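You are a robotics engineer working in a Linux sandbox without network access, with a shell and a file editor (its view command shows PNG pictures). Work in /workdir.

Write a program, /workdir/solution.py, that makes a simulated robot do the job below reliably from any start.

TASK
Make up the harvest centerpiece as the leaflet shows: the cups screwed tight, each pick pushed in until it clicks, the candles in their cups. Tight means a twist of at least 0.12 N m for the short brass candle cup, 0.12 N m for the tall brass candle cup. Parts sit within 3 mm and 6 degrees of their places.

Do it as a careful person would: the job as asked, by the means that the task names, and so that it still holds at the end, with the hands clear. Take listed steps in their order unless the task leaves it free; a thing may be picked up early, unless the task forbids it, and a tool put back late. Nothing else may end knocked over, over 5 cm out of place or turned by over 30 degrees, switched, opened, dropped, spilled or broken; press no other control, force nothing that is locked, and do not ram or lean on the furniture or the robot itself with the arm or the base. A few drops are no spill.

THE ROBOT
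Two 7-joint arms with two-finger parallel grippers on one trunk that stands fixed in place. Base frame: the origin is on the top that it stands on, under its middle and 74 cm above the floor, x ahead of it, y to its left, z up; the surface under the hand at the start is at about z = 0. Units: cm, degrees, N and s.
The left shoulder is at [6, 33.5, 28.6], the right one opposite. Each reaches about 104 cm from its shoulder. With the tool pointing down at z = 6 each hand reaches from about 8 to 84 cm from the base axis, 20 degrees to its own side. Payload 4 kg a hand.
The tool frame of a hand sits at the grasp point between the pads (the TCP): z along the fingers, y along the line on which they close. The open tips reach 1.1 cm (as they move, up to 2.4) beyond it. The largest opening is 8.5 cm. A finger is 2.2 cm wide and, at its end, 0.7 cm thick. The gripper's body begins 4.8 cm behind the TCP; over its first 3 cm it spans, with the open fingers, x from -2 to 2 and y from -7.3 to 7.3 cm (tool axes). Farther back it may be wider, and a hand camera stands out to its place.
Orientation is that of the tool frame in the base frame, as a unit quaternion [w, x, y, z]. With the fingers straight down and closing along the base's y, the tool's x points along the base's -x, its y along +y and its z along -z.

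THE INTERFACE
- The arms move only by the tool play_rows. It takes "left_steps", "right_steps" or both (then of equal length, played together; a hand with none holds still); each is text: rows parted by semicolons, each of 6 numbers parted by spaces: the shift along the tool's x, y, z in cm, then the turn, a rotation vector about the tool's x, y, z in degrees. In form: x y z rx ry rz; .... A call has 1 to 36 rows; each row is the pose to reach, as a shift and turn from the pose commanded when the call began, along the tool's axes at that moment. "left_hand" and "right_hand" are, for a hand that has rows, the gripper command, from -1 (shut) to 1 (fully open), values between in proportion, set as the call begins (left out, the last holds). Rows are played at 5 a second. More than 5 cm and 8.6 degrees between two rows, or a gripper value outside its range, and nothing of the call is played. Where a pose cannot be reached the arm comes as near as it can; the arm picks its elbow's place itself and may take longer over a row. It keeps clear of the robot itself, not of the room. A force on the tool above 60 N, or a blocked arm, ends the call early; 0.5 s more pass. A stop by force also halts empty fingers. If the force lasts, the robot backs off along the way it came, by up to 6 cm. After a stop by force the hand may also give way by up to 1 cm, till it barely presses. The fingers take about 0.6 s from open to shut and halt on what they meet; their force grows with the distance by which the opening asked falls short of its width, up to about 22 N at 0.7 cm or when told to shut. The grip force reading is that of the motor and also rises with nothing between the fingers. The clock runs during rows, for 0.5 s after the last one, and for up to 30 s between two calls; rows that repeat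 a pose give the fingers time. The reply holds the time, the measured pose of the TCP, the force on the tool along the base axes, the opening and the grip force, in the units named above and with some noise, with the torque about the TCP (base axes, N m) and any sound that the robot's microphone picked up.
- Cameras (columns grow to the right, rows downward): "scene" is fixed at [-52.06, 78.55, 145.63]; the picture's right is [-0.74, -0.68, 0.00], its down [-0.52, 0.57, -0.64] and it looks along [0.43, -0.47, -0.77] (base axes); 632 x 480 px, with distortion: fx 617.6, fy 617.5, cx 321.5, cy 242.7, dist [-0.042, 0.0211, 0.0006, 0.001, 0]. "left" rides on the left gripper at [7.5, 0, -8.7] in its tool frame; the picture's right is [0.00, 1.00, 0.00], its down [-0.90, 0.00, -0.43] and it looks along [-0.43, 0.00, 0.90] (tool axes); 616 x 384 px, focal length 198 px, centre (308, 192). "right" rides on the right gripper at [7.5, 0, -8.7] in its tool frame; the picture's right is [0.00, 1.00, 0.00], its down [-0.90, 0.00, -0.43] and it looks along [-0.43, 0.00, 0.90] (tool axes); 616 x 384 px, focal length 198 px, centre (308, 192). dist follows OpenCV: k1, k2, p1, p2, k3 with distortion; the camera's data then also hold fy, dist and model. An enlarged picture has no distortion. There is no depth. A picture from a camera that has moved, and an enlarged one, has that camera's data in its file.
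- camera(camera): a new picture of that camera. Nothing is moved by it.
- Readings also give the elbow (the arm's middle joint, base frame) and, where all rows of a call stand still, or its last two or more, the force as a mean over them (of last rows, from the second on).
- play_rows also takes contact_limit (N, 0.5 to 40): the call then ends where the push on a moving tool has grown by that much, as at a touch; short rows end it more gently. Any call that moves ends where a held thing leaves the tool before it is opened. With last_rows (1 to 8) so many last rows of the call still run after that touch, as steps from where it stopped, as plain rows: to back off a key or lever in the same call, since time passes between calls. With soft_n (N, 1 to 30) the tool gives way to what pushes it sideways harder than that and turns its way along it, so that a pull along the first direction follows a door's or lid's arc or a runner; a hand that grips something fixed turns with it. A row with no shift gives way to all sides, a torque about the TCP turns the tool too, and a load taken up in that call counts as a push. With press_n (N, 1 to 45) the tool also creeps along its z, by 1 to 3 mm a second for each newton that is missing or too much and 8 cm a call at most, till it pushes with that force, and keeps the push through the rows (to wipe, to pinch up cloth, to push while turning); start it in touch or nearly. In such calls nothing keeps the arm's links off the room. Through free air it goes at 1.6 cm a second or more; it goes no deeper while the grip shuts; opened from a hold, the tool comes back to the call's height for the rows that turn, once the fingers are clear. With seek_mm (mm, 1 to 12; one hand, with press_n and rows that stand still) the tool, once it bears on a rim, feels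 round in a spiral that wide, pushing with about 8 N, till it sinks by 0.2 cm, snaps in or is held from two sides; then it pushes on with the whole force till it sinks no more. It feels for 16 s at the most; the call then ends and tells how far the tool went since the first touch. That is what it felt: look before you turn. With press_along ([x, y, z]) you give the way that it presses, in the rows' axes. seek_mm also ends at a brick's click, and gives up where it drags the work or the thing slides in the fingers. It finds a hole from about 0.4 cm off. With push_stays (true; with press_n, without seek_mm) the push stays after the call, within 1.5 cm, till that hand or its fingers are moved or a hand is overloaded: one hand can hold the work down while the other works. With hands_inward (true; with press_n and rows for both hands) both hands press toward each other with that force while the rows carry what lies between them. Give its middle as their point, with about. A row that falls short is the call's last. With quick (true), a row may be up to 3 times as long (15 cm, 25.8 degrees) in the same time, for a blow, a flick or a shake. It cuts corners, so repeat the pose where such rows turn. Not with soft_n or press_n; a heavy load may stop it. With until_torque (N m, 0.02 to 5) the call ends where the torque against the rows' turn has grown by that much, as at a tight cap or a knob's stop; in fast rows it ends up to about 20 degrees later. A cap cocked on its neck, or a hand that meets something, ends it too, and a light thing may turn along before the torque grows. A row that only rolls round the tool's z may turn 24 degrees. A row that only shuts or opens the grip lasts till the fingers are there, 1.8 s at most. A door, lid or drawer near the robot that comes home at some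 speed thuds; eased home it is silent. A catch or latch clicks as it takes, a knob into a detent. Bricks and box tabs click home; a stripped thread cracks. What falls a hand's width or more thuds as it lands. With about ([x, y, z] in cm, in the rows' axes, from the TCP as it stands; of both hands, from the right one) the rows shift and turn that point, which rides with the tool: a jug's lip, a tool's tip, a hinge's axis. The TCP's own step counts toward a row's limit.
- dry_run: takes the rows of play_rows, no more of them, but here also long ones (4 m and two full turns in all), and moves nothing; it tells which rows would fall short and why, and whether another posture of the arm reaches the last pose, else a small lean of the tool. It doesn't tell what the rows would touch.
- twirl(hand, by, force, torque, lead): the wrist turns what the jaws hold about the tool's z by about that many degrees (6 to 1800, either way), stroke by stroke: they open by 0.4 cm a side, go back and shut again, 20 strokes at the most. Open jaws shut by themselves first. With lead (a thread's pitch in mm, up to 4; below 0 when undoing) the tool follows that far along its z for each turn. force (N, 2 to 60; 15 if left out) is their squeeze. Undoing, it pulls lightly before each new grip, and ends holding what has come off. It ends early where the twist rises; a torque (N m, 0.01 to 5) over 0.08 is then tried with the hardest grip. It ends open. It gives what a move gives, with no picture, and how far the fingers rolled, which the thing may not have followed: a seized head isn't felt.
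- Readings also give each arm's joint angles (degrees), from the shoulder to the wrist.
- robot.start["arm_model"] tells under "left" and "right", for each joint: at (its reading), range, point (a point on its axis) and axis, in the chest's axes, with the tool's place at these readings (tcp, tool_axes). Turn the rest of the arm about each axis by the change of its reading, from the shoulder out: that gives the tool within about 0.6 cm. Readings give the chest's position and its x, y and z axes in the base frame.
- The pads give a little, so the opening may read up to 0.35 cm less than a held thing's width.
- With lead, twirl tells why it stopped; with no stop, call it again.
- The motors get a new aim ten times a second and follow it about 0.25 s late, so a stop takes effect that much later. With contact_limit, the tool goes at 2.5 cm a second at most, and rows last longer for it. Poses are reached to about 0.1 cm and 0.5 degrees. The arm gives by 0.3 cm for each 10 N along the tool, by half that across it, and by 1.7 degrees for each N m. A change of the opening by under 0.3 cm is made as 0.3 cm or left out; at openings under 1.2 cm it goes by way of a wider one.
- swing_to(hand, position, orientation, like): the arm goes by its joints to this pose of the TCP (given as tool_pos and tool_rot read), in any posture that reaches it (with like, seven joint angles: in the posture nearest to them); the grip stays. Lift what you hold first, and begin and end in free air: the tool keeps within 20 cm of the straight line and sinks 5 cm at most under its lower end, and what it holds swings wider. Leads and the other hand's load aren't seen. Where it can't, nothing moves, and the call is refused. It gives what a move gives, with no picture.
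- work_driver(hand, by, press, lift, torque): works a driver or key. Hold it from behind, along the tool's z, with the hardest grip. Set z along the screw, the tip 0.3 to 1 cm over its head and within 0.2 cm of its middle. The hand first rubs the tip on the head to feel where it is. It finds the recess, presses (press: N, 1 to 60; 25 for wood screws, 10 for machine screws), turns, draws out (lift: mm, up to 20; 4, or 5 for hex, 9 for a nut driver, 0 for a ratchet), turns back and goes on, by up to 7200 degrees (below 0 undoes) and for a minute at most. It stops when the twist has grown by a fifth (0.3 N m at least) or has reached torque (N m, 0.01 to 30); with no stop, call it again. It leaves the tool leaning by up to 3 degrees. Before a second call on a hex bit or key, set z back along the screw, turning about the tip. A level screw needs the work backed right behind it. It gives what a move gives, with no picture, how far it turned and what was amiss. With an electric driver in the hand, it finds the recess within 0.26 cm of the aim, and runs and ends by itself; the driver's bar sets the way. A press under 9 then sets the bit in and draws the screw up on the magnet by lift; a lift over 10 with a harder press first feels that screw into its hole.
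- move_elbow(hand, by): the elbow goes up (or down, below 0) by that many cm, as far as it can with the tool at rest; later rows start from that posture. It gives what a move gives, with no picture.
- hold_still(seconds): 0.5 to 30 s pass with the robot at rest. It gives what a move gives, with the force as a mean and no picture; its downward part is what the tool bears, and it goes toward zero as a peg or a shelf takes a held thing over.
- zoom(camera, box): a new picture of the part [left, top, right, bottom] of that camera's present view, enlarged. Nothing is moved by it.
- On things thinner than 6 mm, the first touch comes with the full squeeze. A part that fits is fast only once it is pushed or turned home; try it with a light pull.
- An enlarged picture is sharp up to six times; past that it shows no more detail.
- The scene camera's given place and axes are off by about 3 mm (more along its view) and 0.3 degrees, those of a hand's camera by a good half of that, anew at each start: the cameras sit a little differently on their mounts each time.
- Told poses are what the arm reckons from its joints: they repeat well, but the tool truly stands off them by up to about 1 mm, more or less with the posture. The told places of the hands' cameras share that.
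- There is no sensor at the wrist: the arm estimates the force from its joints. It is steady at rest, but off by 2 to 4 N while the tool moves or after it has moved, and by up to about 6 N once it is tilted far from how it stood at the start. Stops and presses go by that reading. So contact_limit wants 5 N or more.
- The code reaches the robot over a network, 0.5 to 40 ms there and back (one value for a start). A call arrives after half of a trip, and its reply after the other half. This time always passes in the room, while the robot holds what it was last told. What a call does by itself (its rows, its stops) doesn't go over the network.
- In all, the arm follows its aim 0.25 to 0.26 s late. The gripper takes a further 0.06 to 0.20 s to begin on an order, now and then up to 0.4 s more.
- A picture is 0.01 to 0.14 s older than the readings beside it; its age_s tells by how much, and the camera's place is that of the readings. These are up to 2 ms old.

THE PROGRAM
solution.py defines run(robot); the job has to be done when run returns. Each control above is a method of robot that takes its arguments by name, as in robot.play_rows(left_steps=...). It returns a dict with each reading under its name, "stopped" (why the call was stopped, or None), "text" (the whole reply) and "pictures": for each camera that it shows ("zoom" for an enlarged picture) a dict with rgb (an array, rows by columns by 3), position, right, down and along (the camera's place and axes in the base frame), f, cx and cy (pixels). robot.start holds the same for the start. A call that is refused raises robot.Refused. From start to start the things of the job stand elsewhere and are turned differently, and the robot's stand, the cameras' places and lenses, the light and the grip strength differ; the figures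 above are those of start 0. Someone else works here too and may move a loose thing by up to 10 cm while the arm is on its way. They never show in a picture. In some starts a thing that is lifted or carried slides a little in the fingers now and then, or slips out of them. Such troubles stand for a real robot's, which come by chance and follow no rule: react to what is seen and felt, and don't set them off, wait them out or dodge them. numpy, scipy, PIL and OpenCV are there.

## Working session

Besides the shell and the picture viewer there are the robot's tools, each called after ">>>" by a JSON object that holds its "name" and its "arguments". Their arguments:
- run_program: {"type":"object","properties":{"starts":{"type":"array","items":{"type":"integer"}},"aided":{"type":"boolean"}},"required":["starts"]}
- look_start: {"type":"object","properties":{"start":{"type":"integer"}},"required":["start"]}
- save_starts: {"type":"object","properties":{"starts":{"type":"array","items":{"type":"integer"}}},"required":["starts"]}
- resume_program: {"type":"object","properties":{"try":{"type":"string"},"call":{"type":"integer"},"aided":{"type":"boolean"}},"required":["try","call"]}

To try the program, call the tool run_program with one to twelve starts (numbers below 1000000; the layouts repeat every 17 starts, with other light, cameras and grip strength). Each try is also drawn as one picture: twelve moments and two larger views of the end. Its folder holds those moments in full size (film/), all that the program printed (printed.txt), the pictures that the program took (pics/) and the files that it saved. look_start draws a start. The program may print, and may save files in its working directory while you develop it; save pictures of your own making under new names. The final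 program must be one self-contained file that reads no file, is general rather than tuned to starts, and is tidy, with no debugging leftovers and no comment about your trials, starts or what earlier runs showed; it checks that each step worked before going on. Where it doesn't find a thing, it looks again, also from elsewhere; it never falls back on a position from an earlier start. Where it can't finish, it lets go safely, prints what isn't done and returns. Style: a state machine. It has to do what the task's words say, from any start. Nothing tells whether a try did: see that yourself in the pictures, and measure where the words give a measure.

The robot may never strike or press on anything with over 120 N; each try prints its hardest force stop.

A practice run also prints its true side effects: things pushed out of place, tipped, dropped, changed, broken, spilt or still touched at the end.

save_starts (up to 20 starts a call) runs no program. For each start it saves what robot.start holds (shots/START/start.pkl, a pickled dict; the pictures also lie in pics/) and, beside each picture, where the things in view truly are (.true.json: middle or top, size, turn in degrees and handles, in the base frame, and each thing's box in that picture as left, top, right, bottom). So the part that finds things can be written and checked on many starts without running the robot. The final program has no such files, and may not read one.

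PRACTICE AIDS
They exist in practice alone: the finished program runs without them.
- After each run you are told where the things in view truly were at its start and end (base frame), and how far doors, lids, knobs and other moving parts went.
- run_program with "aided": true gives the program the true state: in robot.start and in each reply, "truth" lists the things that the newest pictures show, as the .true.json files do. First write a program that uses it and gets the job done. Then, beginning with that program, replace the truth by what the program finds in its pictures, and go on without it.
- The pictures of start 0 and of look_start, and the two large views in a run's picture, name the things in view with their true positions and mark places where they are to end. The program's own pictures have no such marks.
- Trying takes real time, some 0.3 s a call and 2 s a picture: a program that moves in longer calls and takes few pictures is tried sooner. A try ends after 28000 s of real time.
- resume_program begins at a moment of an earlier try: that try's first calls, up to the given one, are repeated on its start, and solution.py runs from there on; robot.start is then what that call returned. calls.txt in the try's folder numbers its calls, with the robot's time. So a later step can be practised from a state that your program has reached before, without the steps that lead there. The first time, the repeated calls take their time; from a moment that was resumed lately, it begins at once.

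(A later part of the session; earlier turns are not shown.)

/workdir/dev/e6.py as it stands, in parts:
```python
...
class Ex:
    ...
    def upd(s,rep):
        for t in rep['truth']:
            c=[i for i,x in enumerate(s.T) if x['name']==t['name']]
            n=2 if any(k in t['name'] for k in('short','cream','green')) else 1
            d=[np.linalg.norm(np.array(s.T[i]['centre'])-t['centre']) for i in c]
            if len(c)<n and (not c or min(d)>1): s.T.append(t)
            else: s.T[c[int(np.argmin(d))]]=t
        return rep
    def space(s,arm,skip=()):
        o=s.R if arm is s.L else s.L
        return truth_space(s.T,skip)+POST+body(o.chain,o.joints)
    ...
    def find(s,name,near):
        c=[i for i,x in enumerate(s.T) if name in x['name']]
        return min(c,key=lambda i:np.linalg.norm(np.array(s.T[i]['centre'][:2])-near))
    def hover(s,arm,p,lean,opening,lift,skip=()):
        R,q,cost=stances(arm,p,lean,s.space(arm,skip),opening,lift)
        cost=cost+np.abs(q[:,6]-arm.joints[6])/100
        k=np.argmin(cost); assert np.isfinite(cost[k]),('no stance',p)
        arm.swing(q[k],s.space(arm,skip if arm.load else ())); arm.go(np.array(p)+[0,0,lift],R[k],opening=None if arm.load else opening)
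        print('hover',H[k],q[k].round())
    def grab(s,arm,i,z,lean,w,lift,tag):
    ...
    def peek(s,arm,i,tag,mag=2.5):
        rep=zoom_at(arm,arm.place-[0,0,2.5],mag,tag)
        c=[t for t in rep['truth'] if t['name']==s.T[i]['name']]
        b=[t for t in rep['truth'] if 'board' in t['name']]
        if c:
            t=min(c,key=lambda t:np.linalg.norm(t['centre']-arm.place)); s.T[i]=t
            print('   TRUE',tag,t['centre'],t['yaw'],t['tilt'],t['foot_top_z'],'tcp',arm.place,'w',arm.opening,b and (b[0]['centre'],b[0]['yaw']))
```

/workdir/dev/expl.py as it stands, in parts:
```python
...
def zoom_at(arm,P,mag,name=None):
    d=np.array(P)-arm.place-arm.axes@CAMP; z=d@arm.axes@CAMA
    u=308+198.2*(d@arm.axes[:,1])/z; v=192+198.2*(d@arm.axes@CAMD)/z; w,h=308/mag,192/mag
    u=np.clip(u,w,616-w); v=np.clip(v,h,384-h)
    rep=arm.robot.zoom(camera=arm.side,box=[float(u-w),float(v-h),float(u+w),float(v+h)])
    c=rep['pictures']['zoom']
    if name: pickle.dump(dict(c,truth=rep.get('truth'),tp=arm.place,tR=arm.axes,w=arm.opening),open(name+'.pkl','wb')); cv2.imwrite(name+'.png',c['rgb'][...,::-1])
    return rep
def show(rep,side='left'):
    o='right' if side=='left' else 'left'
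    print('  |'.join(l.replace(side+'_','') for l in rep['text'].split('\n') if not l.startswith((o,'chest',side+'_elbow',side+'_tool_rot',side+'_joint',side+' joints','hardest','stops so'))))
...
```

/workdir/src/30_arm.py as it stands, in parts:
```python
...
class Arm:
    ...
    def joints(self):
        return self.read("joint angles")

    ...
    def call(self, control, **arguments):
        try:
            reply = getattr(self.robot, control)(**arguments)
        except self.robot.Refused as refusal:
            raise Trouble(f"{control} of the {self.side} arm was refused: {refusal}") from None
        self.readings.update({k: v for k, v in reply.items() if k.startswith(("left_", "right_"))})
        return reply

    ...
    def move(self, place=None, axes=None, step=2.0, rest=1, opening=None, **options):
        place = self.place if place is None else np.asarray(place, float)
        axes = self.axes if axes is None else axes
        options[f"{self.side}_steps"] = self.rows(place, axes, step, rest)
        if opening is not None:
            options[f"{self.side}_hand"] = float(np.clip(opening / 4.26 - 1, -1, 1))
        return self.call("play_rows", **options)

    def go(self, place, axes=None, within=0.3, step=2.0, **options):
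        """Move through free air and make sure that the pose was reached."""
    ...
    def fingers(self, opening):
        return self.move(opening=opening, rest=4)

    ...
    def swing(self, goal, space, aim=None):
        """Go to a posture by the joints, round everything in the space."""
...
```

```bash
cd /workdir; cat src/10_head.py src/20_kin.py src/30_arm.py
```

```text
"""Assemble the harvest centerpiece: screw on the cups, click in the picks, set in the candles.

Units are cm, degrees, N and s.  Places are in the robot's base frame unless a name says otherwise.
"""
from dataclasses import dataclass, field

import cv2
import numpy as np
from scipy import ndimage
from scipy.optimize import least_squares
from scipy.spatial.transform import Rotation

UP = np.array([0.0, 0.0, 1.0])
TOOL_DOWN = np.diag([-1.0, 1.0, -1.0])


def unit(v):
    v = np.asarray(v, float)
    return v / np.linalg.norm(v, axis=-1, keepdims=True)


def spin(axis, degrees):
    """Rotation matrices about a unit axis, for one angle or an array of angles."""
    a = np.radians(np.asarray(degrees, float))[..., None, None]
    k = np.array([[0, -axis[2], axis[1]], [axis[2], 0, -axis[0]], [-axis[1], axis[0], 0]])
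    return np.eye(3) + np.sin(a) * k + (1 - np.cos(a)) * (k @ k)


def attitude(heading, lean=0.0):
    """Tool axes with the camera facing along `heading` and the fingers leaning that way by `lean`."""
    return spin(UP, heading) @ spin([0, -1, 0], lean) @ TOOL_DOWN


def angle_between(a, b):
    return float(np.degrees(np.arccos(np.clip(unit(a) @ unit(b), -1, 1))))


class Trouble(Exception):
    """A step did not work; the state machine decides what to do about it."""


# ---------------------------------------------------------------- kinematics and clearance

class Chain:
    """Kinematics of one arm, for many postures at once."""

    def __init__(self, model, chest):
        self.readings = np.array(model["at"], float)
        self.limits = np.array(model["range"], float)
        self.points = np.array(model["point"], float) + chest
        self.axes = unit(model["axis"])
        self.tcp = np.array(model["tcp"], float) + chest
        self.tool = Rotation.from_matrix(np.array(model["tool_axes"], float).T).as_matrix()
        self.shoulder = np.array([*self.points[0, :2], self.points[1, 2]])
        self.upper = np.linalg.norm(self.points[3] - self.points[1])
        self.fore = np.linalg.norm(self.points[5] - self.points[3])
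        self.hand = np.linalg.norm(self.tcp - self.points[5])
        self.sense = np.sign(self.axes[0, 2])

    def forward(self, q):
        """TCP places, tool axes, joint places and joint axes."""
        q = np.atleast_2d(q)
        turn, shift = np.tile(np.eye(3), (len(q), 1, 1)), np.zeros((len(q), 3))
        points, axes = np.empty((len(q), 7, 3)), np.empty((len(q), 7, 3))
        for i in range(7):
            points[:, i] = turn @ self.points[i] + shift
            axes[:, i] = turn @ self.axes[i]
            turn = turn @ spin(self.axes[i], q[:, i] - self.readings[i])
            shift = points[:, i] - turn @ self.points[i]
        return turn @ self.tcp + shift, turn @ self.tool, points, axes

    def inverse(self, place, axes):
        """Elbow-up postures for the poses, and by how many degrees each stays inside its limits."""
        place, axes = np.reshape(place, (-1, 3)), np.reshape(axes, (-1, 3, 3))
        wrist = place - self.hand * axes[:, :, 2] - self.shoulder
        span = np.linalg.norm(wrist, axis=1)
        a, b = self.upper, self.fore
        bend = np.degrees(np.arccos(np.clip((span ** 2 - a * a - b * b) / (2 * a * b), -1, 0.999)))
        rise = np.degrees(np.arccos(np.clip((span ** 2 + a * a - b * b) / (2 * a * span), -1, 1)))
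        bearing = np.degrees(np.arctan2(wrist[:, 1], wrist[:, 0]))
        pitch = np.degrees(np.arccos(wrist[:, 2] / span)) - rise
        forearm = spin(UP, bearing) @ spin([0, 1, 0], pitch + bend)
        rest = forearm.transpose(0, 2, 1) @ axes @ spin(UP, 180)
        q = np.stack([self.sense * bearing, pitch, 0 * span, bend,
                      -self.sense * np.degrees(np.arctan2(rest[:, 1, 2], rest[:, 0, 2])),
                      np.degrees(np.arccos(np.clip(rest[:, 2, 2], -1, 1))),
                      -self.sense * np.degrees(np.arctan2(rest[:, 2, 1], -rest[:, 2, 0]))], axis=1)
        free = [0, 1, 3, 4, 5, 6]
        for _ in range(5):
            tcp, tool, points, hinges = self.forward(q)
            twist = Rotation.from_matrix(axes @ tool.transpose(0, 2, 1)).as_rotvec()
            error = np.concatenate([(place - tcp) / 30, twist], axis=1)
            jac = np.concatenate([np.cross(hinges, tcp[:, None] - points) / 30, hinges], axis=2)[:, free]
            step = np.linalg.solve(jac @ jac.transpose(0, 2, 1) + 1e-5 * np.eye(6), jac @ error[..., None])
            q[:, free] += np.degrees(np.clip(step[..., 0], -0.2, 0.2))
        q = (q + 180) % 360 - 180
        room = np.minimum(q - self.limits[:, 0], self.limits[:, 1] - q).min(axis=1)
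        room = np.minimum(room, np.minimum(q[:, 3] - 8, q[:, 5] - 8))
        return q, np.where(np.linalg.norm(error, axis=1) < 2e-3, room, -99.0)

    def spheres(self, q, opening=8.5, load=()):
        """Balls that cover the hand, its load, the forearm and the upper arm: centres and radii."""
        tcp, tool, points, _ = self.forward(q)
        balls = np.array(hand_balls(opening) + list(load))
        along = np.linspace(0, 1, 8)[None, :, None]
        centres = [tcp[:, None] + np.einsum("nij,sj->nsi", tool, balls[:, :3]),
                   points[:, 5:6] + along * (points[:, 3:4] - points[:, 5:6]),
                   points[:, 3:4] + along[:, 1:] * (points[:, 1:2] - points[:, 3:4])]
        radii = [balls[:, 3], [5.3, 4.3, 4.3, 4.3, 4.4, 4.6, 5.2, 6.3], [5.6, 5, 5, 5, 5, 5.6, 6.2]]
        return np.concatenate(centres, axis=1), np.concatenate(radii)


def finger_reach(opening):
    """How far the finger tips stand beyond the TCP."""
    return 2.45 - 1.35 * (opening / 8.5) ** 2.5


def hand_balls(opening):
    """The gripper, its camera and the wrist as balls (x, y, z, radius) in the tool frame."""
    tip, half = finger_reach(opening), opening / 2
    balls = [(0, 0, z, 4.0) for z in (-12.5, -16, -20, -24, -27)]
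    balls += [(0, 0, -6.9, 2.1), (-4.6, 0, -9, 1.7), (-4.6, 0, -11, 1.7), (8, 0, -9.7, 2), (5.3, 0, -11.5, 1)]
    balls += [(5.5, y, -14.8, 2.1) for y in (-3, 0, 3)]
    for s in (-1, 1):
        balls += [(x, s * (half + 0.6), tip - back, 0.7) for x in (-0.5, 0.5) for back in (0.6, 1.7, 2.9)]
        balls += [(x, s * (half + 0.8), tip - 4.5, 1.0) for x in (-1, 1)]
        balls += [(0, s * (half + 2.0), tip - 5.2, 1.4), (0, s * (half / 2 + 4.1), tip / 2 - 6.4, 1.5),
                  (0, s * 5.8, -7.9, 1.6), (0, s * 2.4, -7, 2.1)]
    return balls


class Space:
    """What an arm has to keep clear of: rods, boxes and the flat bounds of the work place."""

    def __init__(self, rods=(), boxes=(), bounds=()):
        self.rods, self.boxes, self.bounds = list(rods), list(boxes), list(bounds)

    def __add__(self, other):
        return Space(self.rods + other.rods, self.boxes + other.boxes, self.bounds + other.bounds)

    def distance(self, points):
        nearest = np.full(points.shape[:-1], 99.0)
        for a, b, radius in self.rods:
            nearest = np.minimum(nearest, rod_distance(points, np.asarray(a), np.asarray(b)) - radius)
        for centre, axes, half in self.boxes:
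            out = np.abs((points - centre) @ axes) - half
            gap = np.linalg.norm(np.maximum(out, 0), axis=-1) + np.minimum(out.max(axis=-1), 0)
            nearest = np.minimum(nearest, gap)
        for normal, offset in self.bounds:
            nearest = np.minimum(nearest, points @ np.asarray(normal, float) - offset)
        return nearest


def rod_distance(points, a, b):
    way, rel = b - a, points - a
    share = np.clip((rel * way).sum(axis=-1) / ((way * way).sum(axis=-1) + 1e-9), 0, 1)
    return np.linalg.norm(rel - share[..., None] * way, axis=-1)


# The robot's own parts are drawn 1 cm too large, since it keeps that far from itself.
POST = Space(rods=[((-0.5, 0, 10), (-16.4, 0, 73), 2.8), ((-16.4, 0, 73), (-13, 0, 97), 8.0),
                   ((0, 0, -1), (0, 0, 0), 5.6), ((0, 0, 0), (0, 0, 7), 4.4)],
             boxes=[(np.array([-1.8, 0, 9.1]), np.eye(3), np.array([10.2, 3.2, 2.1]))])


def column(chain):
    """The part of an arm that never moves out of the way."""
    return Space(rods=[(chain.shoulder * [1, 1, 0], chain.shoulder - [0, 0, 3], 5.8),
                       (chain.shoulder, chain.shoulder, 7.2)])


def body(chain, q):
    """A resting arm as an obstacle."""
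    tcp, tool, points, _ = (a[0] for a in chain.forward(q))
    return column(chain) + Space(rods=[
        (points[1], points[3], 6.4), (points[3], points[3], 7.4), (points[3], points[5], 5.8),
        (points[5], tcp - 6 * tool[:, 2], 6.0), (tcp + tool @ [0, -4, -3], tcp + tool @ [0, 4, -3], 5.5),
        (tcp + tool @ [6, 0, -11], tcp + tool @ [5, 0, -14], 6.0)])


def clearances(chain, q, space, opening=8.5, load=()):
    """For each posture, the gap of each ball to the space and to the arm's own column and upper arm."""
    centres, radii = chain.spheres(q, opening, load)
    gaps = space.distance(centres)
    outer = centres[:, :-14]
    own = np.minimum(column(chain).distance(outer), rod_distance(outer, centres[:, -8:-7], centres[:, -1:]) - 6.0)
    gaps[:, :-14] = np.minimum(gaps[:, :-14], own)
    return gaps - radii


# ---------------------------------------------------------------- moving an arm

class Arm:
    """One arm with its gripper: readings, short straight moves and planned swings."""

    def __init__(self, robot, side, readings):
        self.robot, self.side, self.readings = robot, side, readings
        self.chain = Chain(robot.start["arm_model"][side], np.array(robot.start["chest position"], float))
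        self.load = ()
        self.dice = np.random.default_rng(0)

    def read(self, name):
        return np.array(self.readings[f"{self.side}_{name}"], float)

    @property
    def place(self):
        return self.read("tool_pos")

    @property
    def axes(self):
        return Rotation.from_quat(np.roll(self.read("tool_rot"), -1)).as_matrix()

    @property
    def joints(self):
        return self.read("joint angles")

    @property
    def opening(self):
        return float(self.read("width"))

    def call(self, control, **arguments):
        try:
            reply = getattr(self.robot, control)(**arguments)
        except self.robot.Refused as refusal:
            raise Trouble(f"{control} of the {self.side} arm was refused: {refusal}") from None
        self.readings.update({k: v for k, v in reply.items() if k.startswith(("left_", "right_"))})
        return reply

    def rows(self, place, axes, step, rest):
        """The straight way to a pose as rows for play_rows, with `rest` rows that stand still."""
        shift = self.axes.T @ (place - self.place)
        turn = Rotation.from_matrix(self.axes.T @ axes).as_rotvec(degrees=True)
        count = int(np.clip(np.ceil(max(np.linalg.norm(shift) / step, np.linalg.norm(turn) / 5)), 1, 36 - rest))
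        shares = list(np.arange(1, count + 1) / count) + [1.0] * rest
        return "; ".join(" ".join(f"{v:.3f}" for v in s * np.r_[shift, turn]) for s in shares)

    def move(self, place=None, axes=None, step=2.0, rest=1, opening=None, **options):
        place = self.place if place is None else np.asarray(place, float)
        axes = self.axes if axes is None else axes
        options[f"{self.side}_steps"] = self.rows(place, axes, step, rest)
        if opening is not None:
            options[f"{self.side}_hand"] = float(np.clip(opening / 4.26 - 1, -1, 1))
        return self.call("play_rows", **options)

    def go(self, place, axes=None, within=0.3, step=2.0, **options):
        """Move through free air and make sure that the pose was reached."""
        axes = self.axes if axes is None else axes
        for _ in range(3):
            reply = self.move(place, axes, step, **options)
            if reply["stopped"]:
                raise Trouble(reply["stopped"])
            if np.linalg.norm(self.place - place) <= within:
                return
        if np.linalg.norm(self.place - place) > 0.3:
            raise Trouble(f"the {self.side} arm falls short of {np.round(place, 1)}")

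    def fingers(self, opening):
        return self.move(opening=opening, rest=4)

    def gaps(self, q, space):
        return clearances(self.chain, q, space, self.opening, self.load).min(axis=1)

    def route(self, goal, space, margin=2.5):
        """Postures to pass on the way to the goal, each leg a straight line of the joints."""
        start = self.joints
        ends = np.minimum(self.gaps(np.array([start, goal]), space) - 0.15, margin)

        def clear(paths):
            ok = np.ones(len(paths), bool)
            for count in (3, 8, 40):
                if not ok.any():
                    break
                share = np.linspace(0, 1, count)[:, None]
                legs = paths[ok]
                q = legs[:, :-1, None] + share * np.diff(legs, axis=1)[:, :, None]
                gap = self.gaps(q.reshape(-1, 7), space).reshape(len(legs), -1)
                q = q.reshape(len(legs), -1, 7)
                need = np.minimum(ends[0] + 0.06 * np.abs(q - start)[..., :6].max(axis=-1),
                                  ends[1] + 0.06 * np.abs(q - goal)[..., :6].max(axis=-1))
                ok[ok] = (gap >= np.minimum(need, margin)).all(axis=1)
            return ok

        if clear(np.array([[start, goal]]))[0]:
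            return [goal]
        for stops, spread in ((1, 10), (2, 10), (1, 22), (2, 20), (3, 20), (2, 35), (3, 35), (3, 50)):
            share = np.sort(self.dice.random((240, stops, 1)), axis=1)
            between = start + share * (goal - start) + spread * (
                self.dice.normal(size=(240, 1, 7)) * 0.8 + self.dice.normal(size=(240, stops, 7)) * 0.5
            ) * [1, 0.8, 0, 1, 0.5, 1, 1.5]
            between = np.clip(between, self.chain.limits[:, 0] + 8, self.chain.limits[:, 1] - 4)
            paths = np.concatenate([np.tile(start, (240, 1, 1)), between, np.tile(goal, (240, 1, 1))], axis=1)
            paths = paths[np.argsort((np.abs(np.diff(paths, axis=1)) * [2, 2, 1, 2, 1, 1, 0.5]).sum(axis=(1, 2)))]
            for batch in np.split(paths, 6):
                found = np.flatnonzero(clear(batch))
                if len(found):
                    return list(batch[found[0], 1:])
        raise Trouble(f"no clear way for the {self.side} arm")

    def swing(self, goal, space, aim=None):
        """Go to a posture by the joints, round everything in the space."""
        for stop in self.route(np.asarray(goal, float), space):
            start = self.joints
            way = self.chain.forward(np.linspace(start, stop, 20))[0]
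            bulge = max(rod_distance(way, way[0], way[-1]).max() / 10, (way[[0, -1], 2].min() - way[:, 2].min()) / 3)
            for q in np.linspace(start, stop, int(np.ceil(np.sqrt(max(bulge, 1e-3)))) + 1)[1:]:
                if np.abs(q - self.joints).max() < 0.5:
                    continue
                tcp, tool = (a[0] for a in self.chain.forward(q)[:2])
                reply = self.call("swing_to", hand=self.side, position=tcp.tolist(), like=q.tolist(),
                                  orientation=np.roll(Rotation.from_matrix(tool).as_quat(), 1).tolist())
                if reply["stopped"]:
                    raise Trouble(reply["stopped"])
```

```bash
cd /workdir; cat dev/truthworld.py dev/expl.py dev/e6.py dev/e7.py dev/u.py dev/mont.py
```

```text
def truth_space(T,skip=()):
    sp=Space(bounds=[((0,0,1),0),((-1,0,0),-65)])
    ymin=0
    for i,t in enumerate(T):
        c=np.array(t['centre'],float); n=t['name']; Rz=spin(UP,t['yaw'])
        if 'leaflet' in n:
            Rl=Rz@spin([1,0,0],60); sp.boxes.append((c*[1,1,0]+Rz@[0,-2,13.3],Rl,np.array([21,15.5,.5])))
            continue
        ymin=min(ymin,c[1])
        if i in skip: continue
        if 'board' in n: sp.boxes.append((c*[1,1,0]+[0,0,1.5],Rz,np.array([17.5,5.8,1.5])))
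        elif 'holder' in n: sp.boxes.append((c,Rz,np.array(t['size'])/2))
        else:
            r=t['size'][0]/2; f,top=t['foot_top_z']
            if 'leaf' in n: r=1.5
            sp.rods.append(((c[0],c[1],r),(c[0],c[1],top-r*(.5 if 'cup' in n else 1.2)),r))
    sp.bounds.append(((0,1,0),min(-44,ymin-15)))
    return sp
import pickle
CAMP=np.array([7.5,0,-8.7]); CAMA=np.array([-0.4305,0,0.9026]); CAMD=np.array([-0.9026,0,-0.4305])
def zoom_at(arm,P,mag,name=None):
    d=np.array(P)-arm.place-arm.axes@CAMP; z=d@arm.axes@CAMA
    u=308+198.2*(d@arm.axes[:,1])/z; v=192+198.2*(d@arm.axes@CAMD)/z; w,h=308/mag,192/mag
    u=np.clip(u,w,616-w); v=np.clip(v,h,384-h)
    rep=arm.robot.zoom(camera=arm.side,box=[float(u-w),float(v-h),float(u+w),float(v+h)])
    c=rep['pictures']['zoom']
    if name: pickle.dump(dict(c,truth=rep.get('truth'),tp=arm.place,tR=arm.axes,w=arm.opening),open(name+'.pkl','wb')); cv2.imwrite(name+'.png',c['rgb'][...,::-1])
    return rep
def show(rep,side='left'):
    o='right' if side=='left' else 'left'
    print('  |'.join(l.replace(side+'_','') for l in rep['text'].split('\n') if not l.startswith((o,'chest',side+'_elbow',side+'_tool_rot',side+'_joint',side+' joints','hardest','stops so'))))
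def tr(rep,name):
    print('   TRUE',[ (t['name'][:9],t['centre'],t['yaw'],t['tilt']) for t in rep['truth'] if any(n in t['name'] for n in name)])
def to(arm,p,R,space):
    q,room=arm.chain.inverse(p,R); assert room[0]>0,(p,q,room)
    arm.swing(q[0],space)
H=np.arange(-180,180,10.)
def stances(arm,p,lean,space,opening,lift):
    R=attitude(H,lean); cost=np.zeros(len(H))
    for h in (0,lift/2,lift):
        q,room=arm.chain.inverse(np.tile(np.array(p)+[0,0,h],(len(H),1)),R)
        g=clearances(arm.chain,q,space,opening)
        cost+=np.exp(-g).sum(1)/3+10*np.exp(-np.maximum(room,0)/6)+np.where((room<2)|(g.min(1)<.2),np.inf,0)
    return R,q,cost
class Ex:
    def __init__(s,robot):
        s.robot=robot; rd=dict(robot.start); s.L=Arm(robot,'left',rd); s.R=Arm(robot,'right',rd)
        s.T=list(robot.start.get('truth',[])); s.upd(robot.camera(camera='scene'))
    def upd(s,rep):
        for t in rep['truth']:
            c=[i for i,x in enumerate(s.T) if x['name']==t['name']]
            n=2 if any(k in t['name'] for k in('short','cream','green')) else 1
            d=[np.linalg.norm(np.array(s.T[i]['centre'])-t['centre']) for i in c]
            if len(c)<n and (not c or min(d)>1): s.T.append(t)
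            else: s.T[c[int(np.argmin(d))]]=t
        return rep
    def space(s,arm,skip=()):
        o=s.R if arm is s.L else s.L
        return truth_space(s.T,skip)+POST+body(o.chain,o.joints)
    def B(s,u,v,z):
        b=[t for t in s.T if 'board' in t['name']][0]
        return np.array(b['centre'])*[1,1,0]+spin(UP,b['yaw'])@[u,v,z]
    def find(s,name,near):
        c=[i for i,x in enumerate(s.T) if name in x['name']]
        return min(c,key=lambda i:np.linalg.norm(np.array(s.T[i]['centre'][:2])-near))
    def hover(s,arm,p,lean,opening,lift,skip=()):
        R,q,cost=stances(arm,p,lean,s.space(arm,skip),opening,lift)
        cost=cost+np.abs(q[:,6]-arm.joints[6])/100
        k=np.argmin(cost); assert np.isfinite(cost[k]),('no stance',p)
        arm.swing(q[k],s.space(arm,skip if arm.load else ())); arm.go(np.array(p)+[0,0,lift],R[k],opening=None if arm.load else opening)
        print('hover',H[k],q[k].round())
    def grab(s,arm,i,z,lean,w,lift,tag):
        for _ in range(3):
            p=np.array([*s.T[i]['centre'][:2],z])
            s.hover(arm,p,lean,w+1.8,lift,[i])
            s.upd(zoom_at(arm,p,2.5,tag+'1')); s.upd(s.robot.camera(camera='scene'))
            if np.linalg.norm(np.array(s.T[i]['centre'][:2])-p[:2])<.3: break
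            print('moved',s.T[i]['centre'])
        arm.go(p,within=.03); show(arm.fingers(0),arm.side)
        s.peek(arm,i,tag+'2')
        arm.go(p+[0,0,lift]); 
        arm.load=[(*(arm.axes.T@[0,0,-d]),1.5) for d in np.arange(1,z-1,1.5)]
        s.peek(arm,i,tag+'3')
    def peek(s,arm,i,tag,mag=2.5):
        rep=zoom_at(arm,arm.place-[0,0,2.5],mag,tag)
        c=[t for t in rep['truth'] if t['name']==s.T[i]['name']]
        b=[t for t in rep['truth'] if 'board' in t['name']]
        if c:
            t=min(c,key=lambda t:np.linalg.norm(t['centre']-arm.place)); s.T[i]=t
            print('   TRUE',tag,t['centre'],t['yaw'],t['tilt'],t['foot_top_z'],'tcp',arm.place,'w',arm.opening,b and (b[0]['centre'],b[0]['yaw']))
def run(robot):
    E=Ex(robot); L=E.L
    E.R.swing([0,-15,0,60,0,100,150],E.space(E.R))
    for tag,name,near,z,w,lean,lift,(u,v) in (('a','green',[37,29],6.3,3.2,15,6.5,(-6,2.7)),('b','orange',[30,29],6.2,4.2,20,5,(-14,-2.8)),('c','purple',[23,27],6.3,4.3,20,5,(14,-2.8))):
        i=E.find(name,near)
        E.grab(L,i,z,lean,w,lift,tag)
        p=E.B(u,v,z+.2)
        E.hover(L,p,lean,w+1.5,5,[i]); E.peek(L,i,tag+'4')
        L.go(p+[0,0,3],within=.03); print(L.joints)
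        show(L.move(p-[0,0,.3],step=.3,contact_limit=6)); E.peek(L,i,tag+'5'); print(L.joints)
        for f in (8,16,24,32):
            rep=L.move(rest=8,press_n=f,press_along=list(L.axes.T@-UP)); show(rep)
            if 'click' in rep['text']: print([k for k in rep if not k.startswith(('left','right'))]); break
        E.peek(L,i,tag+'6')
        L.fingers(w+1.5); L.go(L.place+[0,0,7]); L.load=(); E.peek(L,i,tag+'7')
import sys,pickle,json,numpy as np,cv2
sys.path.insert(0,'/workdir/dev')
from lib0 import *
def loadpic(base):
    c=json.load(open(base+'.json')); c={k:(np.array(v) if isinstance(v,list) else v) for k,v in c.items()}
    c['rgb']=cv2.imread(base+'.png')[...,::-1].copy(); return c
def ld(f): return pickle.load(open(f,'rb'))
def rect(c,o,u,v,ur,vr,ppc):
    U,V=np.meshgrid(np.arange(ur[0],ur[1],1/ppc),np.arange(vr[1],vr[0],-1/ppc))
    P=np.array(o,float)+U[...,None]*u+V[...,None]*v
    px=proj(c,P).astype(np.float32)
    return cv2.remap(c['rgb'],px[...,0]-.5,px[...,1]-.5,cv2.INTER_CUBIC)
def grid(im,ur,vr,ppc,st=1,col=(0,255,255)):
    o=im.copy()
    for x in np.arange(np.ceil(ur[0]/st)*st,ur[1],st):
        X=int(round((x-ur[0])*ppc)); cv2.line(o,(X,0),(X,im.shape[0]),col,1)
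    for y in np.arange(np.ceil(vr[0]/st)*st,vr[1],st):
        Y=int(round((vr[1]-y)*ppc)); cv2.line(o,(0,Y),(im.shape[1],Y),col,1)
    o=cv2.addWeighted(o,.35,im,.65,0)
    for x in np.arange(np.ceil(ur[0]),ur[1],1): cv2.putText(o,'%d'%x,(int((x-ur[0])*ppc),12),0,.4,(255,255,255))
    for y in np.arange(np.ceil(vr[0]),vr[1],1): cv2.putText(o,'%d'%y,(0,int((vr[1]-y)*ppc)),0,.4,(255,255,255))
    return o
def sv(f,im): cv2.imwrite(f,np.ascontiguousarray(im[...,::-1]))
def side(c,P,ur,vr,ppc):
    d=np.array(P)-c['position']; d[2]=0; d/=np.linalg.norm(d); u=np.array([d[1],-d[0],0])
    return grid(rect(c,[P[0],P[1],0],u,np.array([0,0,1.]),ur,vr,ppc),ur,vr,ppc,.5)
def pj(c,P):
    P=np.asarray(P,float).reshape(-1,3)
    if 'dist' not in c: return proj(c,P)
    R=np.stack([c['right'],c['down'],c['along']]);K=np.array([[c['f'],0,c['cx']],[0,c['fy'],c['cy']],[0,0,1]])
    return cv2.projectPoints((P-c['position'])@R.T,np.zeros(3),np.zeros(3),K,c['dist'])[0][:,0]
import sys
from PIL import Image
def mont(files,out,cols=2,rot=0,scale=1):
    ims=[Image.open(f).convert('RGB').rotate(rot,expand=True) for f in files]
    if scale!=1: ims=[i.resize((int(i.width*scale),int(i.height*scale)),Image.LANCZOS) for i in ims]
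    w=max(i.width for i in ims);h=max(i.height for i in ims)
    M=Image.new('RGB',(w*min(cols,len(ims)),h*((len(ims)+cols-1)//cols)))
    for k,i in enumerate(ims): M.paste(i,(w*(k%cols),h*(k//cols)))
    M.save(out)
if __name__=='__main__':
    mont(sys.argv[5:],sys.argv[1],int(sys.argv[2]),int(sys.argv[3]),float(sys.argv[4]))
```

View /workdir/start0/pics/000_scene.png

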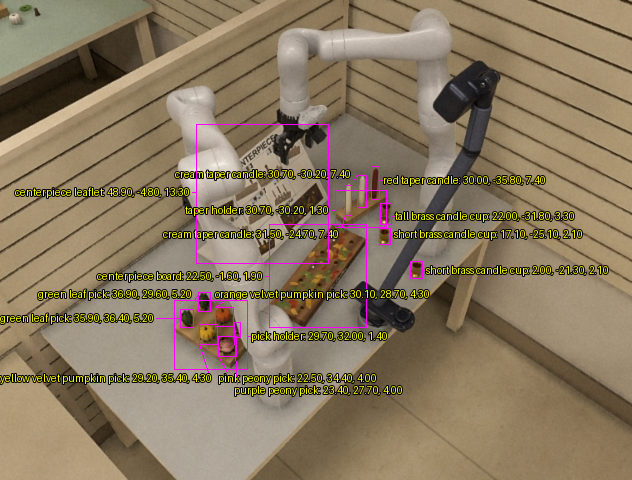

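```bash
cd /workdir; cat runs/011_start0/calls.txt | cut -c1-220; ls runs/011_start0 runs/012_start0; cat shots/0/pics/000_scene.true.json | head -c 2500
```

```text
1 0.1 s camera
2 2.0 s swing_to
3 6.4 s swing_to
4 8.1 s swing_to
5 9.5 s play_rows
6 9.6 s zoom
7 9.6 s camera
8 10.9 s play_rows
9 11.9 s play_rows
10 12.8 s play_rows
11 14.7 s play_rows
12 14.7 s zoom
13 16.1 s play_rows
14 16.1 s zoom
15 19.1 s swing_to
16 20.0 s play_rows
17 20.0 s zoom
18 21.1 s play_rows
19 22.1 s play_rows
20 24.1 s play_rows
21 24.2 s zoom
22 29.8 s play_rows
23 29.8 s zoom
24 62.0 s twirl
25 62.0 s zoom
26 129.3 s twirl
27 129.3 s zoom
28 130.8 s play_rows
29 130.9 s zoom
runs/011_start0:
a1.pkl
a1.png
a2.pkl
a2.png
a3.pkl
a3.png
a4.pkl
a4.png
a5.pkl
a5.png
a6.pkl
a6.png
a7.pkl
a7.png
a8.pkl
a8.png
a9.pkl
a9.png
calls.txt
film
film.png
pics
printed.txt
solution.py

runs/012_start0:
a1.pkl
a1.png
a2.pkl
a2.png
a3.pkl
a3.png
a4.pkl
a4.png
a5.pkl
a5.png
a6.pkl
a6.png
a7.pkl
a7.png
b1.pkl
b1.png
b2.pkl
b2.png
b3.pkl
b3.png
b4.pkl
b4.png
b5.pkl
b5.png
b6.pkl
b6.png
b7.pkl
b7.png
c1.pkl
c1.png
c2.pkl
c2.png
c3.pkl
c3.png
c4.pkl
c4.png
c5.pkl
c5.png
c6.pkl
c6.png
c7.pkl
c7.png
calls.txt
film
film.png
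pics
printed.txt
solution.py
{"time_s": 0.0, "things": [{"name": "centerpiece board", "centre": [22.5, -1.6, 1.9], "size": [35.0, 11.6, 3.8], "yaw": -79.0, "tilt": 0, "foot_top_z": [0.0, 3.8], "box": [269, 224, 366, 327]}, {"name": "cream taper candle", "centre": [30.7, -30.2, 7.4], "size": [2.1, 2.1, 14.8], "yaw": -97.0, "tilt": 0, "foot_top_z": [0.0, 14.8], "box": [357, 175, 366, 207]}, {"name": "red taper candle", "centre": [30.0, -35.8, 7.4], "size": [2.1, 2.1, 14.8], "yaw": -97.0, "tilt": 0, "foot_top_z": [0.0, 14.8], "box": [371, 166, 379, 199]}, {"name": "cream taper candle", "centre": [31.5, -24.7, 7.4], "size": [2.1, 2.1, 14.8], "yaw": -97.0, "tilt": 0, "foot_top_z": [0.0, 14.8], "box": [345, 185, 351, 215]}, {"name": "short brass candle cup", "centre": [2.0, -21.3, 2.1], "size": [3.0, 3.0, 4.2], "yaw": -67.0, "tilt": 0, "foot_top_z": [0.0, 4.2], "box": [410, 261, 422, 278]}, {"name": "tall brass candle cup", "centre": [22.0, -31.8, 3.3], "size": [3.0, 3.0, 6.6], "yaw": -92.0, "tilt": 0, "foot_top_z": [0.0, 6.6], "box": [380, 203, 391, 224]}, {"name": "short brass candle cup", "centre": [17.1, -25.1, 2.1], "size": [3.0, 3.0, 4.2], "yaw": -107.0, "tilt": 0, "foot_top_z": [0.0, 4.2], "box": [379, 228, 390, 244]}, {"name": "orange velvet pumpkin pick", "centre": [30.1, 28.7, 4.3], "size": [4.2, 4.2, 7.7], "yaw": -82.0, "tilt": 0, "foot_top_z": [0.4, 8.1], "box": [215, 307, 233, 326]}, {"name": "pink peony pick", "centre": [22.5, 34.4, 4.0], "size": [4.3, 4.3, 7.2], "yaw": -82.0, "tilt": 0, "foot_top_z": [0.4, 7.6], "box": [218, 336, 236, 356]}, {"name": "yellow velvet pumpkin pick", "centre": [29.2, 35.4, 4.3], "size": [4.2, 4.2, 7.7], "yaw": -82.0, "tilt": 0, "foot_top_z": [0.4, 8.1], "box": [199, 324, 217, 344]}, {"name": "purple peony pick", "centre": [23.4, 27.7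, 4.0], "size": [4.3, 4.3, 7.2], "yaw": -82.0, "tilt": 0, "foot_top_z": [0.4, 7.6], "box": [234, 322, 240, 337]}, {"name": "green leaf pick", "centre": [35.9, 36.4, 5.2], "size": [3.6, 3.6, 9.6], "yaw": -82.0, "tilt": 0, "foot_top_z": [0.4, 10.0], "box": [180, 309, 193, 327]}, {"name": "green leaf pick", "centre": [36.9, 29.6, 5.2], "size": [3.6, 3.6, 9.6], "yaw": -82.0, "tilt": 0, "foot_top_z": [0.4, 10.0], "box": [198, 292, 210, 311]}, {"name": "centerpiece leaflet", "centre": [48.9, -4.8, 13.3], "size": [42.0, 19.3, 26.5], "yaw": -84.0, "tilt": 0, "foot_top_z": [0.0, 26.5], "box": [196, 124, 328, 263]}, {"name": "pick holder", "centre": [29.7, 32.0, 1.4], "size": [12.4, 19.6, 2.8], "yaw": -82.0, "tilt": 0, "foot_to
```

```bash
cd /workdir; cat > dev/layouts.py <<'EOF'
import json,glob,numpy as np
def layout(s):
    T=[]
    for f in sorted(glob.glob(f'/workdir/shots/{s}/pics/*.true.json')):
        for t in json.load(open(f))['things']:
            if not any(x['name']==t['name'] and np.linalg.norm(np.array(x['centre'])-t['centre'])<.5 for x in T): T.append(t)
    return T
if __name__=='__main__':
  for s in range(17):
    T=layout(s)
    def g(n): return ' '.join('(%.0f,%.0f%s)'%(t['centre'][0],t['centre'][1],',y%d'%t['yaw'] if n in('board','pick holder','taper holder','leaflet') else '') for t in T if n in t['name'])
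    print(s,len(T),'B',g('board'),'S',g('short'),'T',g('tall'),'PH',g('pick holder'),'TH',g('taper holder'),'L',g('leaflet'))
EOF
python3 dev/layouts.py; cat runs/011_start0/printed.txt | cut -c1-330 | head -40; cat dev/e5.py
```

```text
0 16 B (22,-2,y-79) S (2,-21) (17,-25) T (22,-32) PH (30,32,y-82) TH (31,-30,y-97) L (49,-5,y-84)
1 16 B (24,19,y-105) S (5,8) (9,-6) T (2,-16) PH (25,52,y-88) TH (26,-10,y-116) L (50,14,y-77)
2 16 B (21,20,y-94) S (15,-1) (16,-13) T (6,-12) PH (21,52,y-114) TH (24,-10,y-97) L (48,10,y-103)
3 16 B (16,9,y-96) S (5,-14) (13,-22) T (8,-20) PH (24,43,y-128) TH (27,-22,y-85) L (47,2,y-78)
4 16 B (23,20,y-79) S (10,-2) (5,-11) T (8,-18) PH (25,49,y-98) TH (24,-15,y-65) L (51,10,y-79)
5 16 B (19,23,y-93) S (14,-0) (5,-11) T (20,-22) PH (28,52,y-94) TH (27,-14,y-88) L (53,17,y-90)
6 15 B (20,19,y-88) S (10,4) (17,-12) T (5,-6) PH (23,50,y-126) TH (27,-9,y-63) L (51,12,y-96)
7 16 B (23,22,y-96) S (11,6) (7,-11) T (7,-20) PH (27,52,y-77) TH (20,-11,y-93) L (50,19,y-105)
8 15 B (24,15,y-104) S (16,-9) (6,-10) T (21,-13) PH (26,48,y-73) TH (31,-18,y-68) L (53,10,y-86)
9 16 B (23,18,y-81) S (11,7) (12,-12) T (4,-9) PH (27,52,y-97) TH (23,-14,y-70) L (50,10,y-75)
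10 15 B (16,-1,y-86) S (10,-22) (22,-30) T (15,-41) PH (26,32,y-67) TH (33,-23,y-120) L (52,-6,y-87)
11 16 B (22,23,y-93) S (20,-9) (1,-10) T (6,-11) PH (17,54,y-106) TH (31,-12,y-81) L (49,10,y-87)
12 15 B (24,22,y-95) S (12,-3) T (20,-11) PH (17,53,y-83) TH (32,-8,y-60) L (53,25,y-89)
13 16 B (22,22,y-95) S (5,8) (11,-4) T (14,-20) PH (17,52,y-97) TH (25,-6,y-77) L (48,22,y-73)
14 16 B (24,21,y-94) S (10,5) (21,-11) T (6,-8) PH (22,52,y-93) TH (31,-13,y-103) L (47,20,y-87)
15 16 B (23,19,y-90) S (20,-8) (14,-15) T (7,-8) PH (29,52,y-76) TH (28,-11,y-100) L (53,26,y-91)
16 16 B (24,20,y-72) S (9,-4) (25,-16) T (22,-9) PH (32,50,y-82) TH (34,-10,y-98) L (53,12,y-83)
hover -40.0 [ 94.  45.   0.  83.   0.  52. 126.]
time_s: 14.7  |tool_pos: [2.04, -21.38, 3.51]  |contact_force: [0.0, -0.4, 0.6]  |mean force: [-0.02, -0.32, 0.59]  |torque: [0.01, 0.08, -0.07]  |width: 2.88  |finger_force: 21.9
   TRUE a2 [2.0, -21.3, 2.1] -68.0 0 [0.0, 4.2] tcp [  2.04 -21.38   3.51] w 2.88 ([22.5, -1.6, 1.9], -79.0)
   TRUE a3 [1.9, -21.3, 6.6] -68.0 0 [4.4, 8.7] tcp [  1.92 -21.3    7.94] w 2.88 ([22.5, -1.6, 1.9], -79.0)
hover 0.0 [ 54.  15.   0. 133.   0.  32. 126.]
   TRUE a4 [22.3, 10.6, 10.1] -27.0 0 [8.0, 12.2] tcp [22.39 10.57 11.51] w 2.88 ([22.5, -1.6, 1.9], -79.0)
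time_s: 24.1  |tool_pos: [22.37, 10.65, 6.88]  |contact_force: [0.0, -1.1, 1.8]  |torque: [0.02, 0.08, -0.05]  |width: 2.88  |finger_force: 21.0  |stopped in row 8 (left hand): the force on the tool changed by as much as was asked; the commanded pose now lies on the row's line, as far along as the tool got
   TRUE a5 [22.3, 10.6, 5.5] -28.0 0 [3.4, 7.6] tcp [22.37 10.65  6.88] w 2.88 ([22.4, -1.6, 1.9], -79.0)
time_s: 29.8  |tool_pos: [22.29, 10.61, 6.84]  |contact_force: [-2.2, -2.9, -0.9]  |mean force: [-0.4, 0.09, 8.59]  |torque: [0.07, 0.02, 0.06]  |width: 2.88  |finger_force: 22.0  |the left tool went since the first touch: [-0.08, -0.04, -0.04]  |stopped in row 6 (left hand): it sank and bears again, or is held from two sides; t
   TRUE a6 [22.2, 10.6, 5.5] -28.0 0 [3.4, 7.6] tcp [22.29 10.61  6.84] w 2.88 ([22.4, -1.6, 1.9], -79.0)
time_s: 62.0  |tool_pos: [22.48, 10.69, 6.74]  |contact_force: [0.6, -0.7, 0.1]  |mean force: [0.7, -0.72, 0.22]  |torque: [-0.06, 0.22, -0.19]  |width: 4.23  |finger_force: 0.0  |fingers rolled: 360.0  |strokes: 4
   TRUE a7 [22.4, 10.7, 5.4] -28.0 0 [3.3, 7.5] tcp [22.48 10.69  6.74] w 4.23 ([22.5, -1.5, 1.9], -79.0)
[ 24.7  29.4 -37.8 134.7  40.3  27.7  84.3]
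time_s: 129.3  |tool_pos: [22.64, 10.85, 6.46]  |contact_force: [-0.3, 0.2, -0.6]  |mean force: [-0.25, 0.3, -0.46]  |torque: [0.06, 0.07, -0.05]  |width: 4.23  |finger_force: 0.1  |fingers rolled: 714.0  |strokes: 7  |stopped: the twist at the wrist rose to the torque asked for
   TRUE a8 [22.6, 10.8, 5.1] -28.0 0 [3.0, 7.2] tcp [22.64 10.85  6.46] w 4.23 ([22.6, -1.4, 1.9], -80.0)
[ 29.4  27.9 -30.7 135.3  35.4  24.5  39.2]
   TRUE a9 [22.6, 10.8, 5.1] -28.0 0 [3.0, 7.2] tcp [22.58 10.91 12.51] w 4.23 ([22.6, -1.4, 1.9], -80.0)
def run(robot):
    rd=dict(robot.start); L=Arm(robot,'left',rd); Rr=Arm(robot,'right',rd)
    T=robot.start['truth']; base=truth_space(T)+POST
    Rr.swing([0,-15,0,60,0,100,150],base+body(L.chain,L.joints)); print(Rr.joints,Rr.place)
    S=base+body(Rr.chain,Rr.joints)
    def row(p,R):
        return ' '.join('%.3f'%v for v in np.r_[L.axes.T@(np.array(p)-L.place),Rotation.from_matrix(L.axes.T@R).as_rotvec(degrees=True)])
    def probe(ps,R,sp):
        rep=robot.dry_run(left_steps='; '.join(row(p,R) for p in ps))
        q,_=L.chain.inverse(ps[-1],R); print(ps[-1],'mine %.1f'%L.gaps(q,sp)[0],rep['text'][:230])
    for yaw in (30,-30,90):
        to(L,[20,-5,20],attitude(yaw),S); print('yaw',yaw,L.joints)
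        for p in ([17.1,-25.1,14],[17.1,-25.1,3.5],[6,-25,14],[6,-22,4],[6,-20,25],[25,-30,20]):
            probe([[p[0],p[1]+10,p[2]+3],p],attitude(yaw),body(Rr.chain,Rr.joints))
        for p in ([17.1,-20,16],[17.1,-23,16],[17.1,-25.1,16]):
            try: to(L,p,attitude(yaw),S); print('ok',p,L.gaps(L.joints,body(Rr.chain,Rr.joints)))
            except Trouble as e: print(p,e)
```

```bash
cd /workdir; python3 - <<'EOF'
import pickle
s=pickle.load(open('shots/0/start.pkl','rb'))
print(s.keys())
print(s['arm_model']['left'])
print(s['text'][:1500])
EOF
```

```text
dict_keys(['stopped', 'text', 'time_s', 'left_tool_pos', 'left_tool_rot', 'left_contact_force', 'left_torque', 'left_width', 'left_finger_force', 'left_joint angles', 'left_elbow', 'right_tool_pos', 'right_tool_rot', 'right_contact_force', 'right_torque', 'right_width', 'right_finger_force', 'right_joint angles', 'right_elbow', 'chest position', 'chest axes', 'pictures', 'arm_model'])
{'at': [2.29, 14.44, -26.79, 89.43, 6.62, 77.69, 150.23], 'range': [[-175.0, 175.0], [-126.0, 126.0], [-175.0, 175.0], [2.0, 145.0], [-175.0, 175.0], [-117.0, 117.0], [-175.0, 175.0]], 'point': [[6.0, 33.0, -12.83], [6.02, 33.54, 0.0], [11.29, 33.96, 20.38], [16.23, 33.2, 40.82], [33.61, 22.53, 36.45], [42.58, 17.38, 34.2], [42.58, 17.37, 17.45]], 'axis': [[0.0, 0.0, -1.0], [0.0399, 0.9992, 0.0], [0.2491, -0.01, 0.9684], [0.4718, 0.8745, -0.1124], [0.8482, -0.4849, -0.213], [0.4964, 0.8681, 0.0002], [0.0003, 0.0, -1.0]], 'slides': [False, False, False, False, False, False, False], 'tcp': [42.59, 17.37, 3.25], 'tool_axes': [[-1.0, -0.0002, -0.0003], [-0.0002, 1.0, 0.0], [0.0003, 0.0, -1.0]]}
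time_s: 0.0
left_tool_pos: [42.59, 17.37, 31.85]
left_tool_rot: [0.0, 0.0, 1.0, 0.0]
left_contact_force: [0.0, 0.0, 0.0]
left_torque: [0.0, 0.0, 0.0]
left_width: 8.52
left_finger_force: 0.0
left_joint angles: [2.3, 14.4, -26.8, 89.4, 6.6, 77.7, 150.2]
left_elbow: [16.21, 33.19, 69.39]
right_tool_pos: [36.73, -8.49, 35.52]
right_tool_rot: [0.0, 0.001, 1.0, 0.001]
right_contact_force: [0.0, 0.0, 0.0]
right_torque: [0.0, 0.0, 0.0]
right_width: 8.52
right_finger_force: 0.2
right_joint angles: [24.3, 11.9, -17.9, 84.8, 3.6, 83.8, 137.7]
right_elbow: [13.99, -30.0, 69.81]
chest position: [0.0, -0.0, 28.57]
chest axes: [[1.0, 0.0, 0.0], [0.0, 1.0, 0.0], [0.0, 0.0, 1.0]]
```

```bash
cd /workdir; cat > dev/e8.py <<'EOF'
def run(robot):
    st=pickle.load(open('/workdir/shots/0/start.pkl','rb')) if 'arm_model' not in robot.start else None
    if st: print('no arm model in resumed start',list(robot.start)); robot.start.update(arm_model=st['arm_model'])
    E=Ex(robot); L=E.L; R=E.R
    def tq(rep): return round(rep['left_torque'][2],2)
    print('open',[tq(robot.hold_still(seconds=.5)) for _ in range(4)])
    L.fingers(0); print('shut',[tq(robot.hold_still(seconds=.5)) for _ in range(4)],L.opening)
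    for k in range(14):
        rep=L.call('play_rows',left_steps='0 0 0 0 0 -1.5; 0 0 0 0 0 -1.5; 0 0 0 0 0 -1.5'); print(-1.5*(k+1),tq(rep),round(L.joints[6],1),end=' | ')
    print()
    E.peek(L,E.find('short',[22,10]),'a1')
    for k in range(20):
        rep=L.call('play_rows',left_steps='0 0 0 0 0 1.5; 0 0 0 0 0 1.5; 0 0 0 0 0 1.5'); print(-21+1.5*(k+1),tq(rep),round(L.joints[6],1),end=' | ')
    print()
    E.peek(L,E.find('short',[22,10]),'a2')
    L.fingers(4.5); L.go(L.place+[0,0,8]); L.swing([-20,-15,0,60,0,100,150],E.space(L)); E.upd(robot.camera(camera='scene'))
    i=E.find('cream',[31.5,-24.7])
    E.grab(R,i,11,0,2.1,6,'c')
    j=E.find('short',[22,10]); p=np.array([*E.T[j]['centre'][:2],7.2+11])
    E.hover(R,p,0,3,2,[i]); E.peek(R,i,'c4'); zoom_at(R,p-[0,0,11],4,'c4b')
    R.go(p+[0,0,.5],within=.03)
    show(R.move(p-[0,0,4],step=.3,contact_limit=7),'right'); E.peek(R,i,'c5')
    for f in (8,14,20):
        show(R.move(rest=8,press_n=f),'right'); E.peek(R,i,'c6')
    show(R.move(R.place+[0,0,.3],step=.1,rest=3),'right');E.peek(R,i,'c7')
    show(R.move(rest=8,press_n=10),'right')
    R.fingers(4); R.go(R.place+[0,0,7]); R.load=(); E.peek(R,i,'c8')
EOF
cat src/10_head.py src/20_kin.py src/30_arm.py dev/truthworld.py dev/expl.py dev/e6.py dev/e8.py > solution.py
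```

```text
(no output)
```

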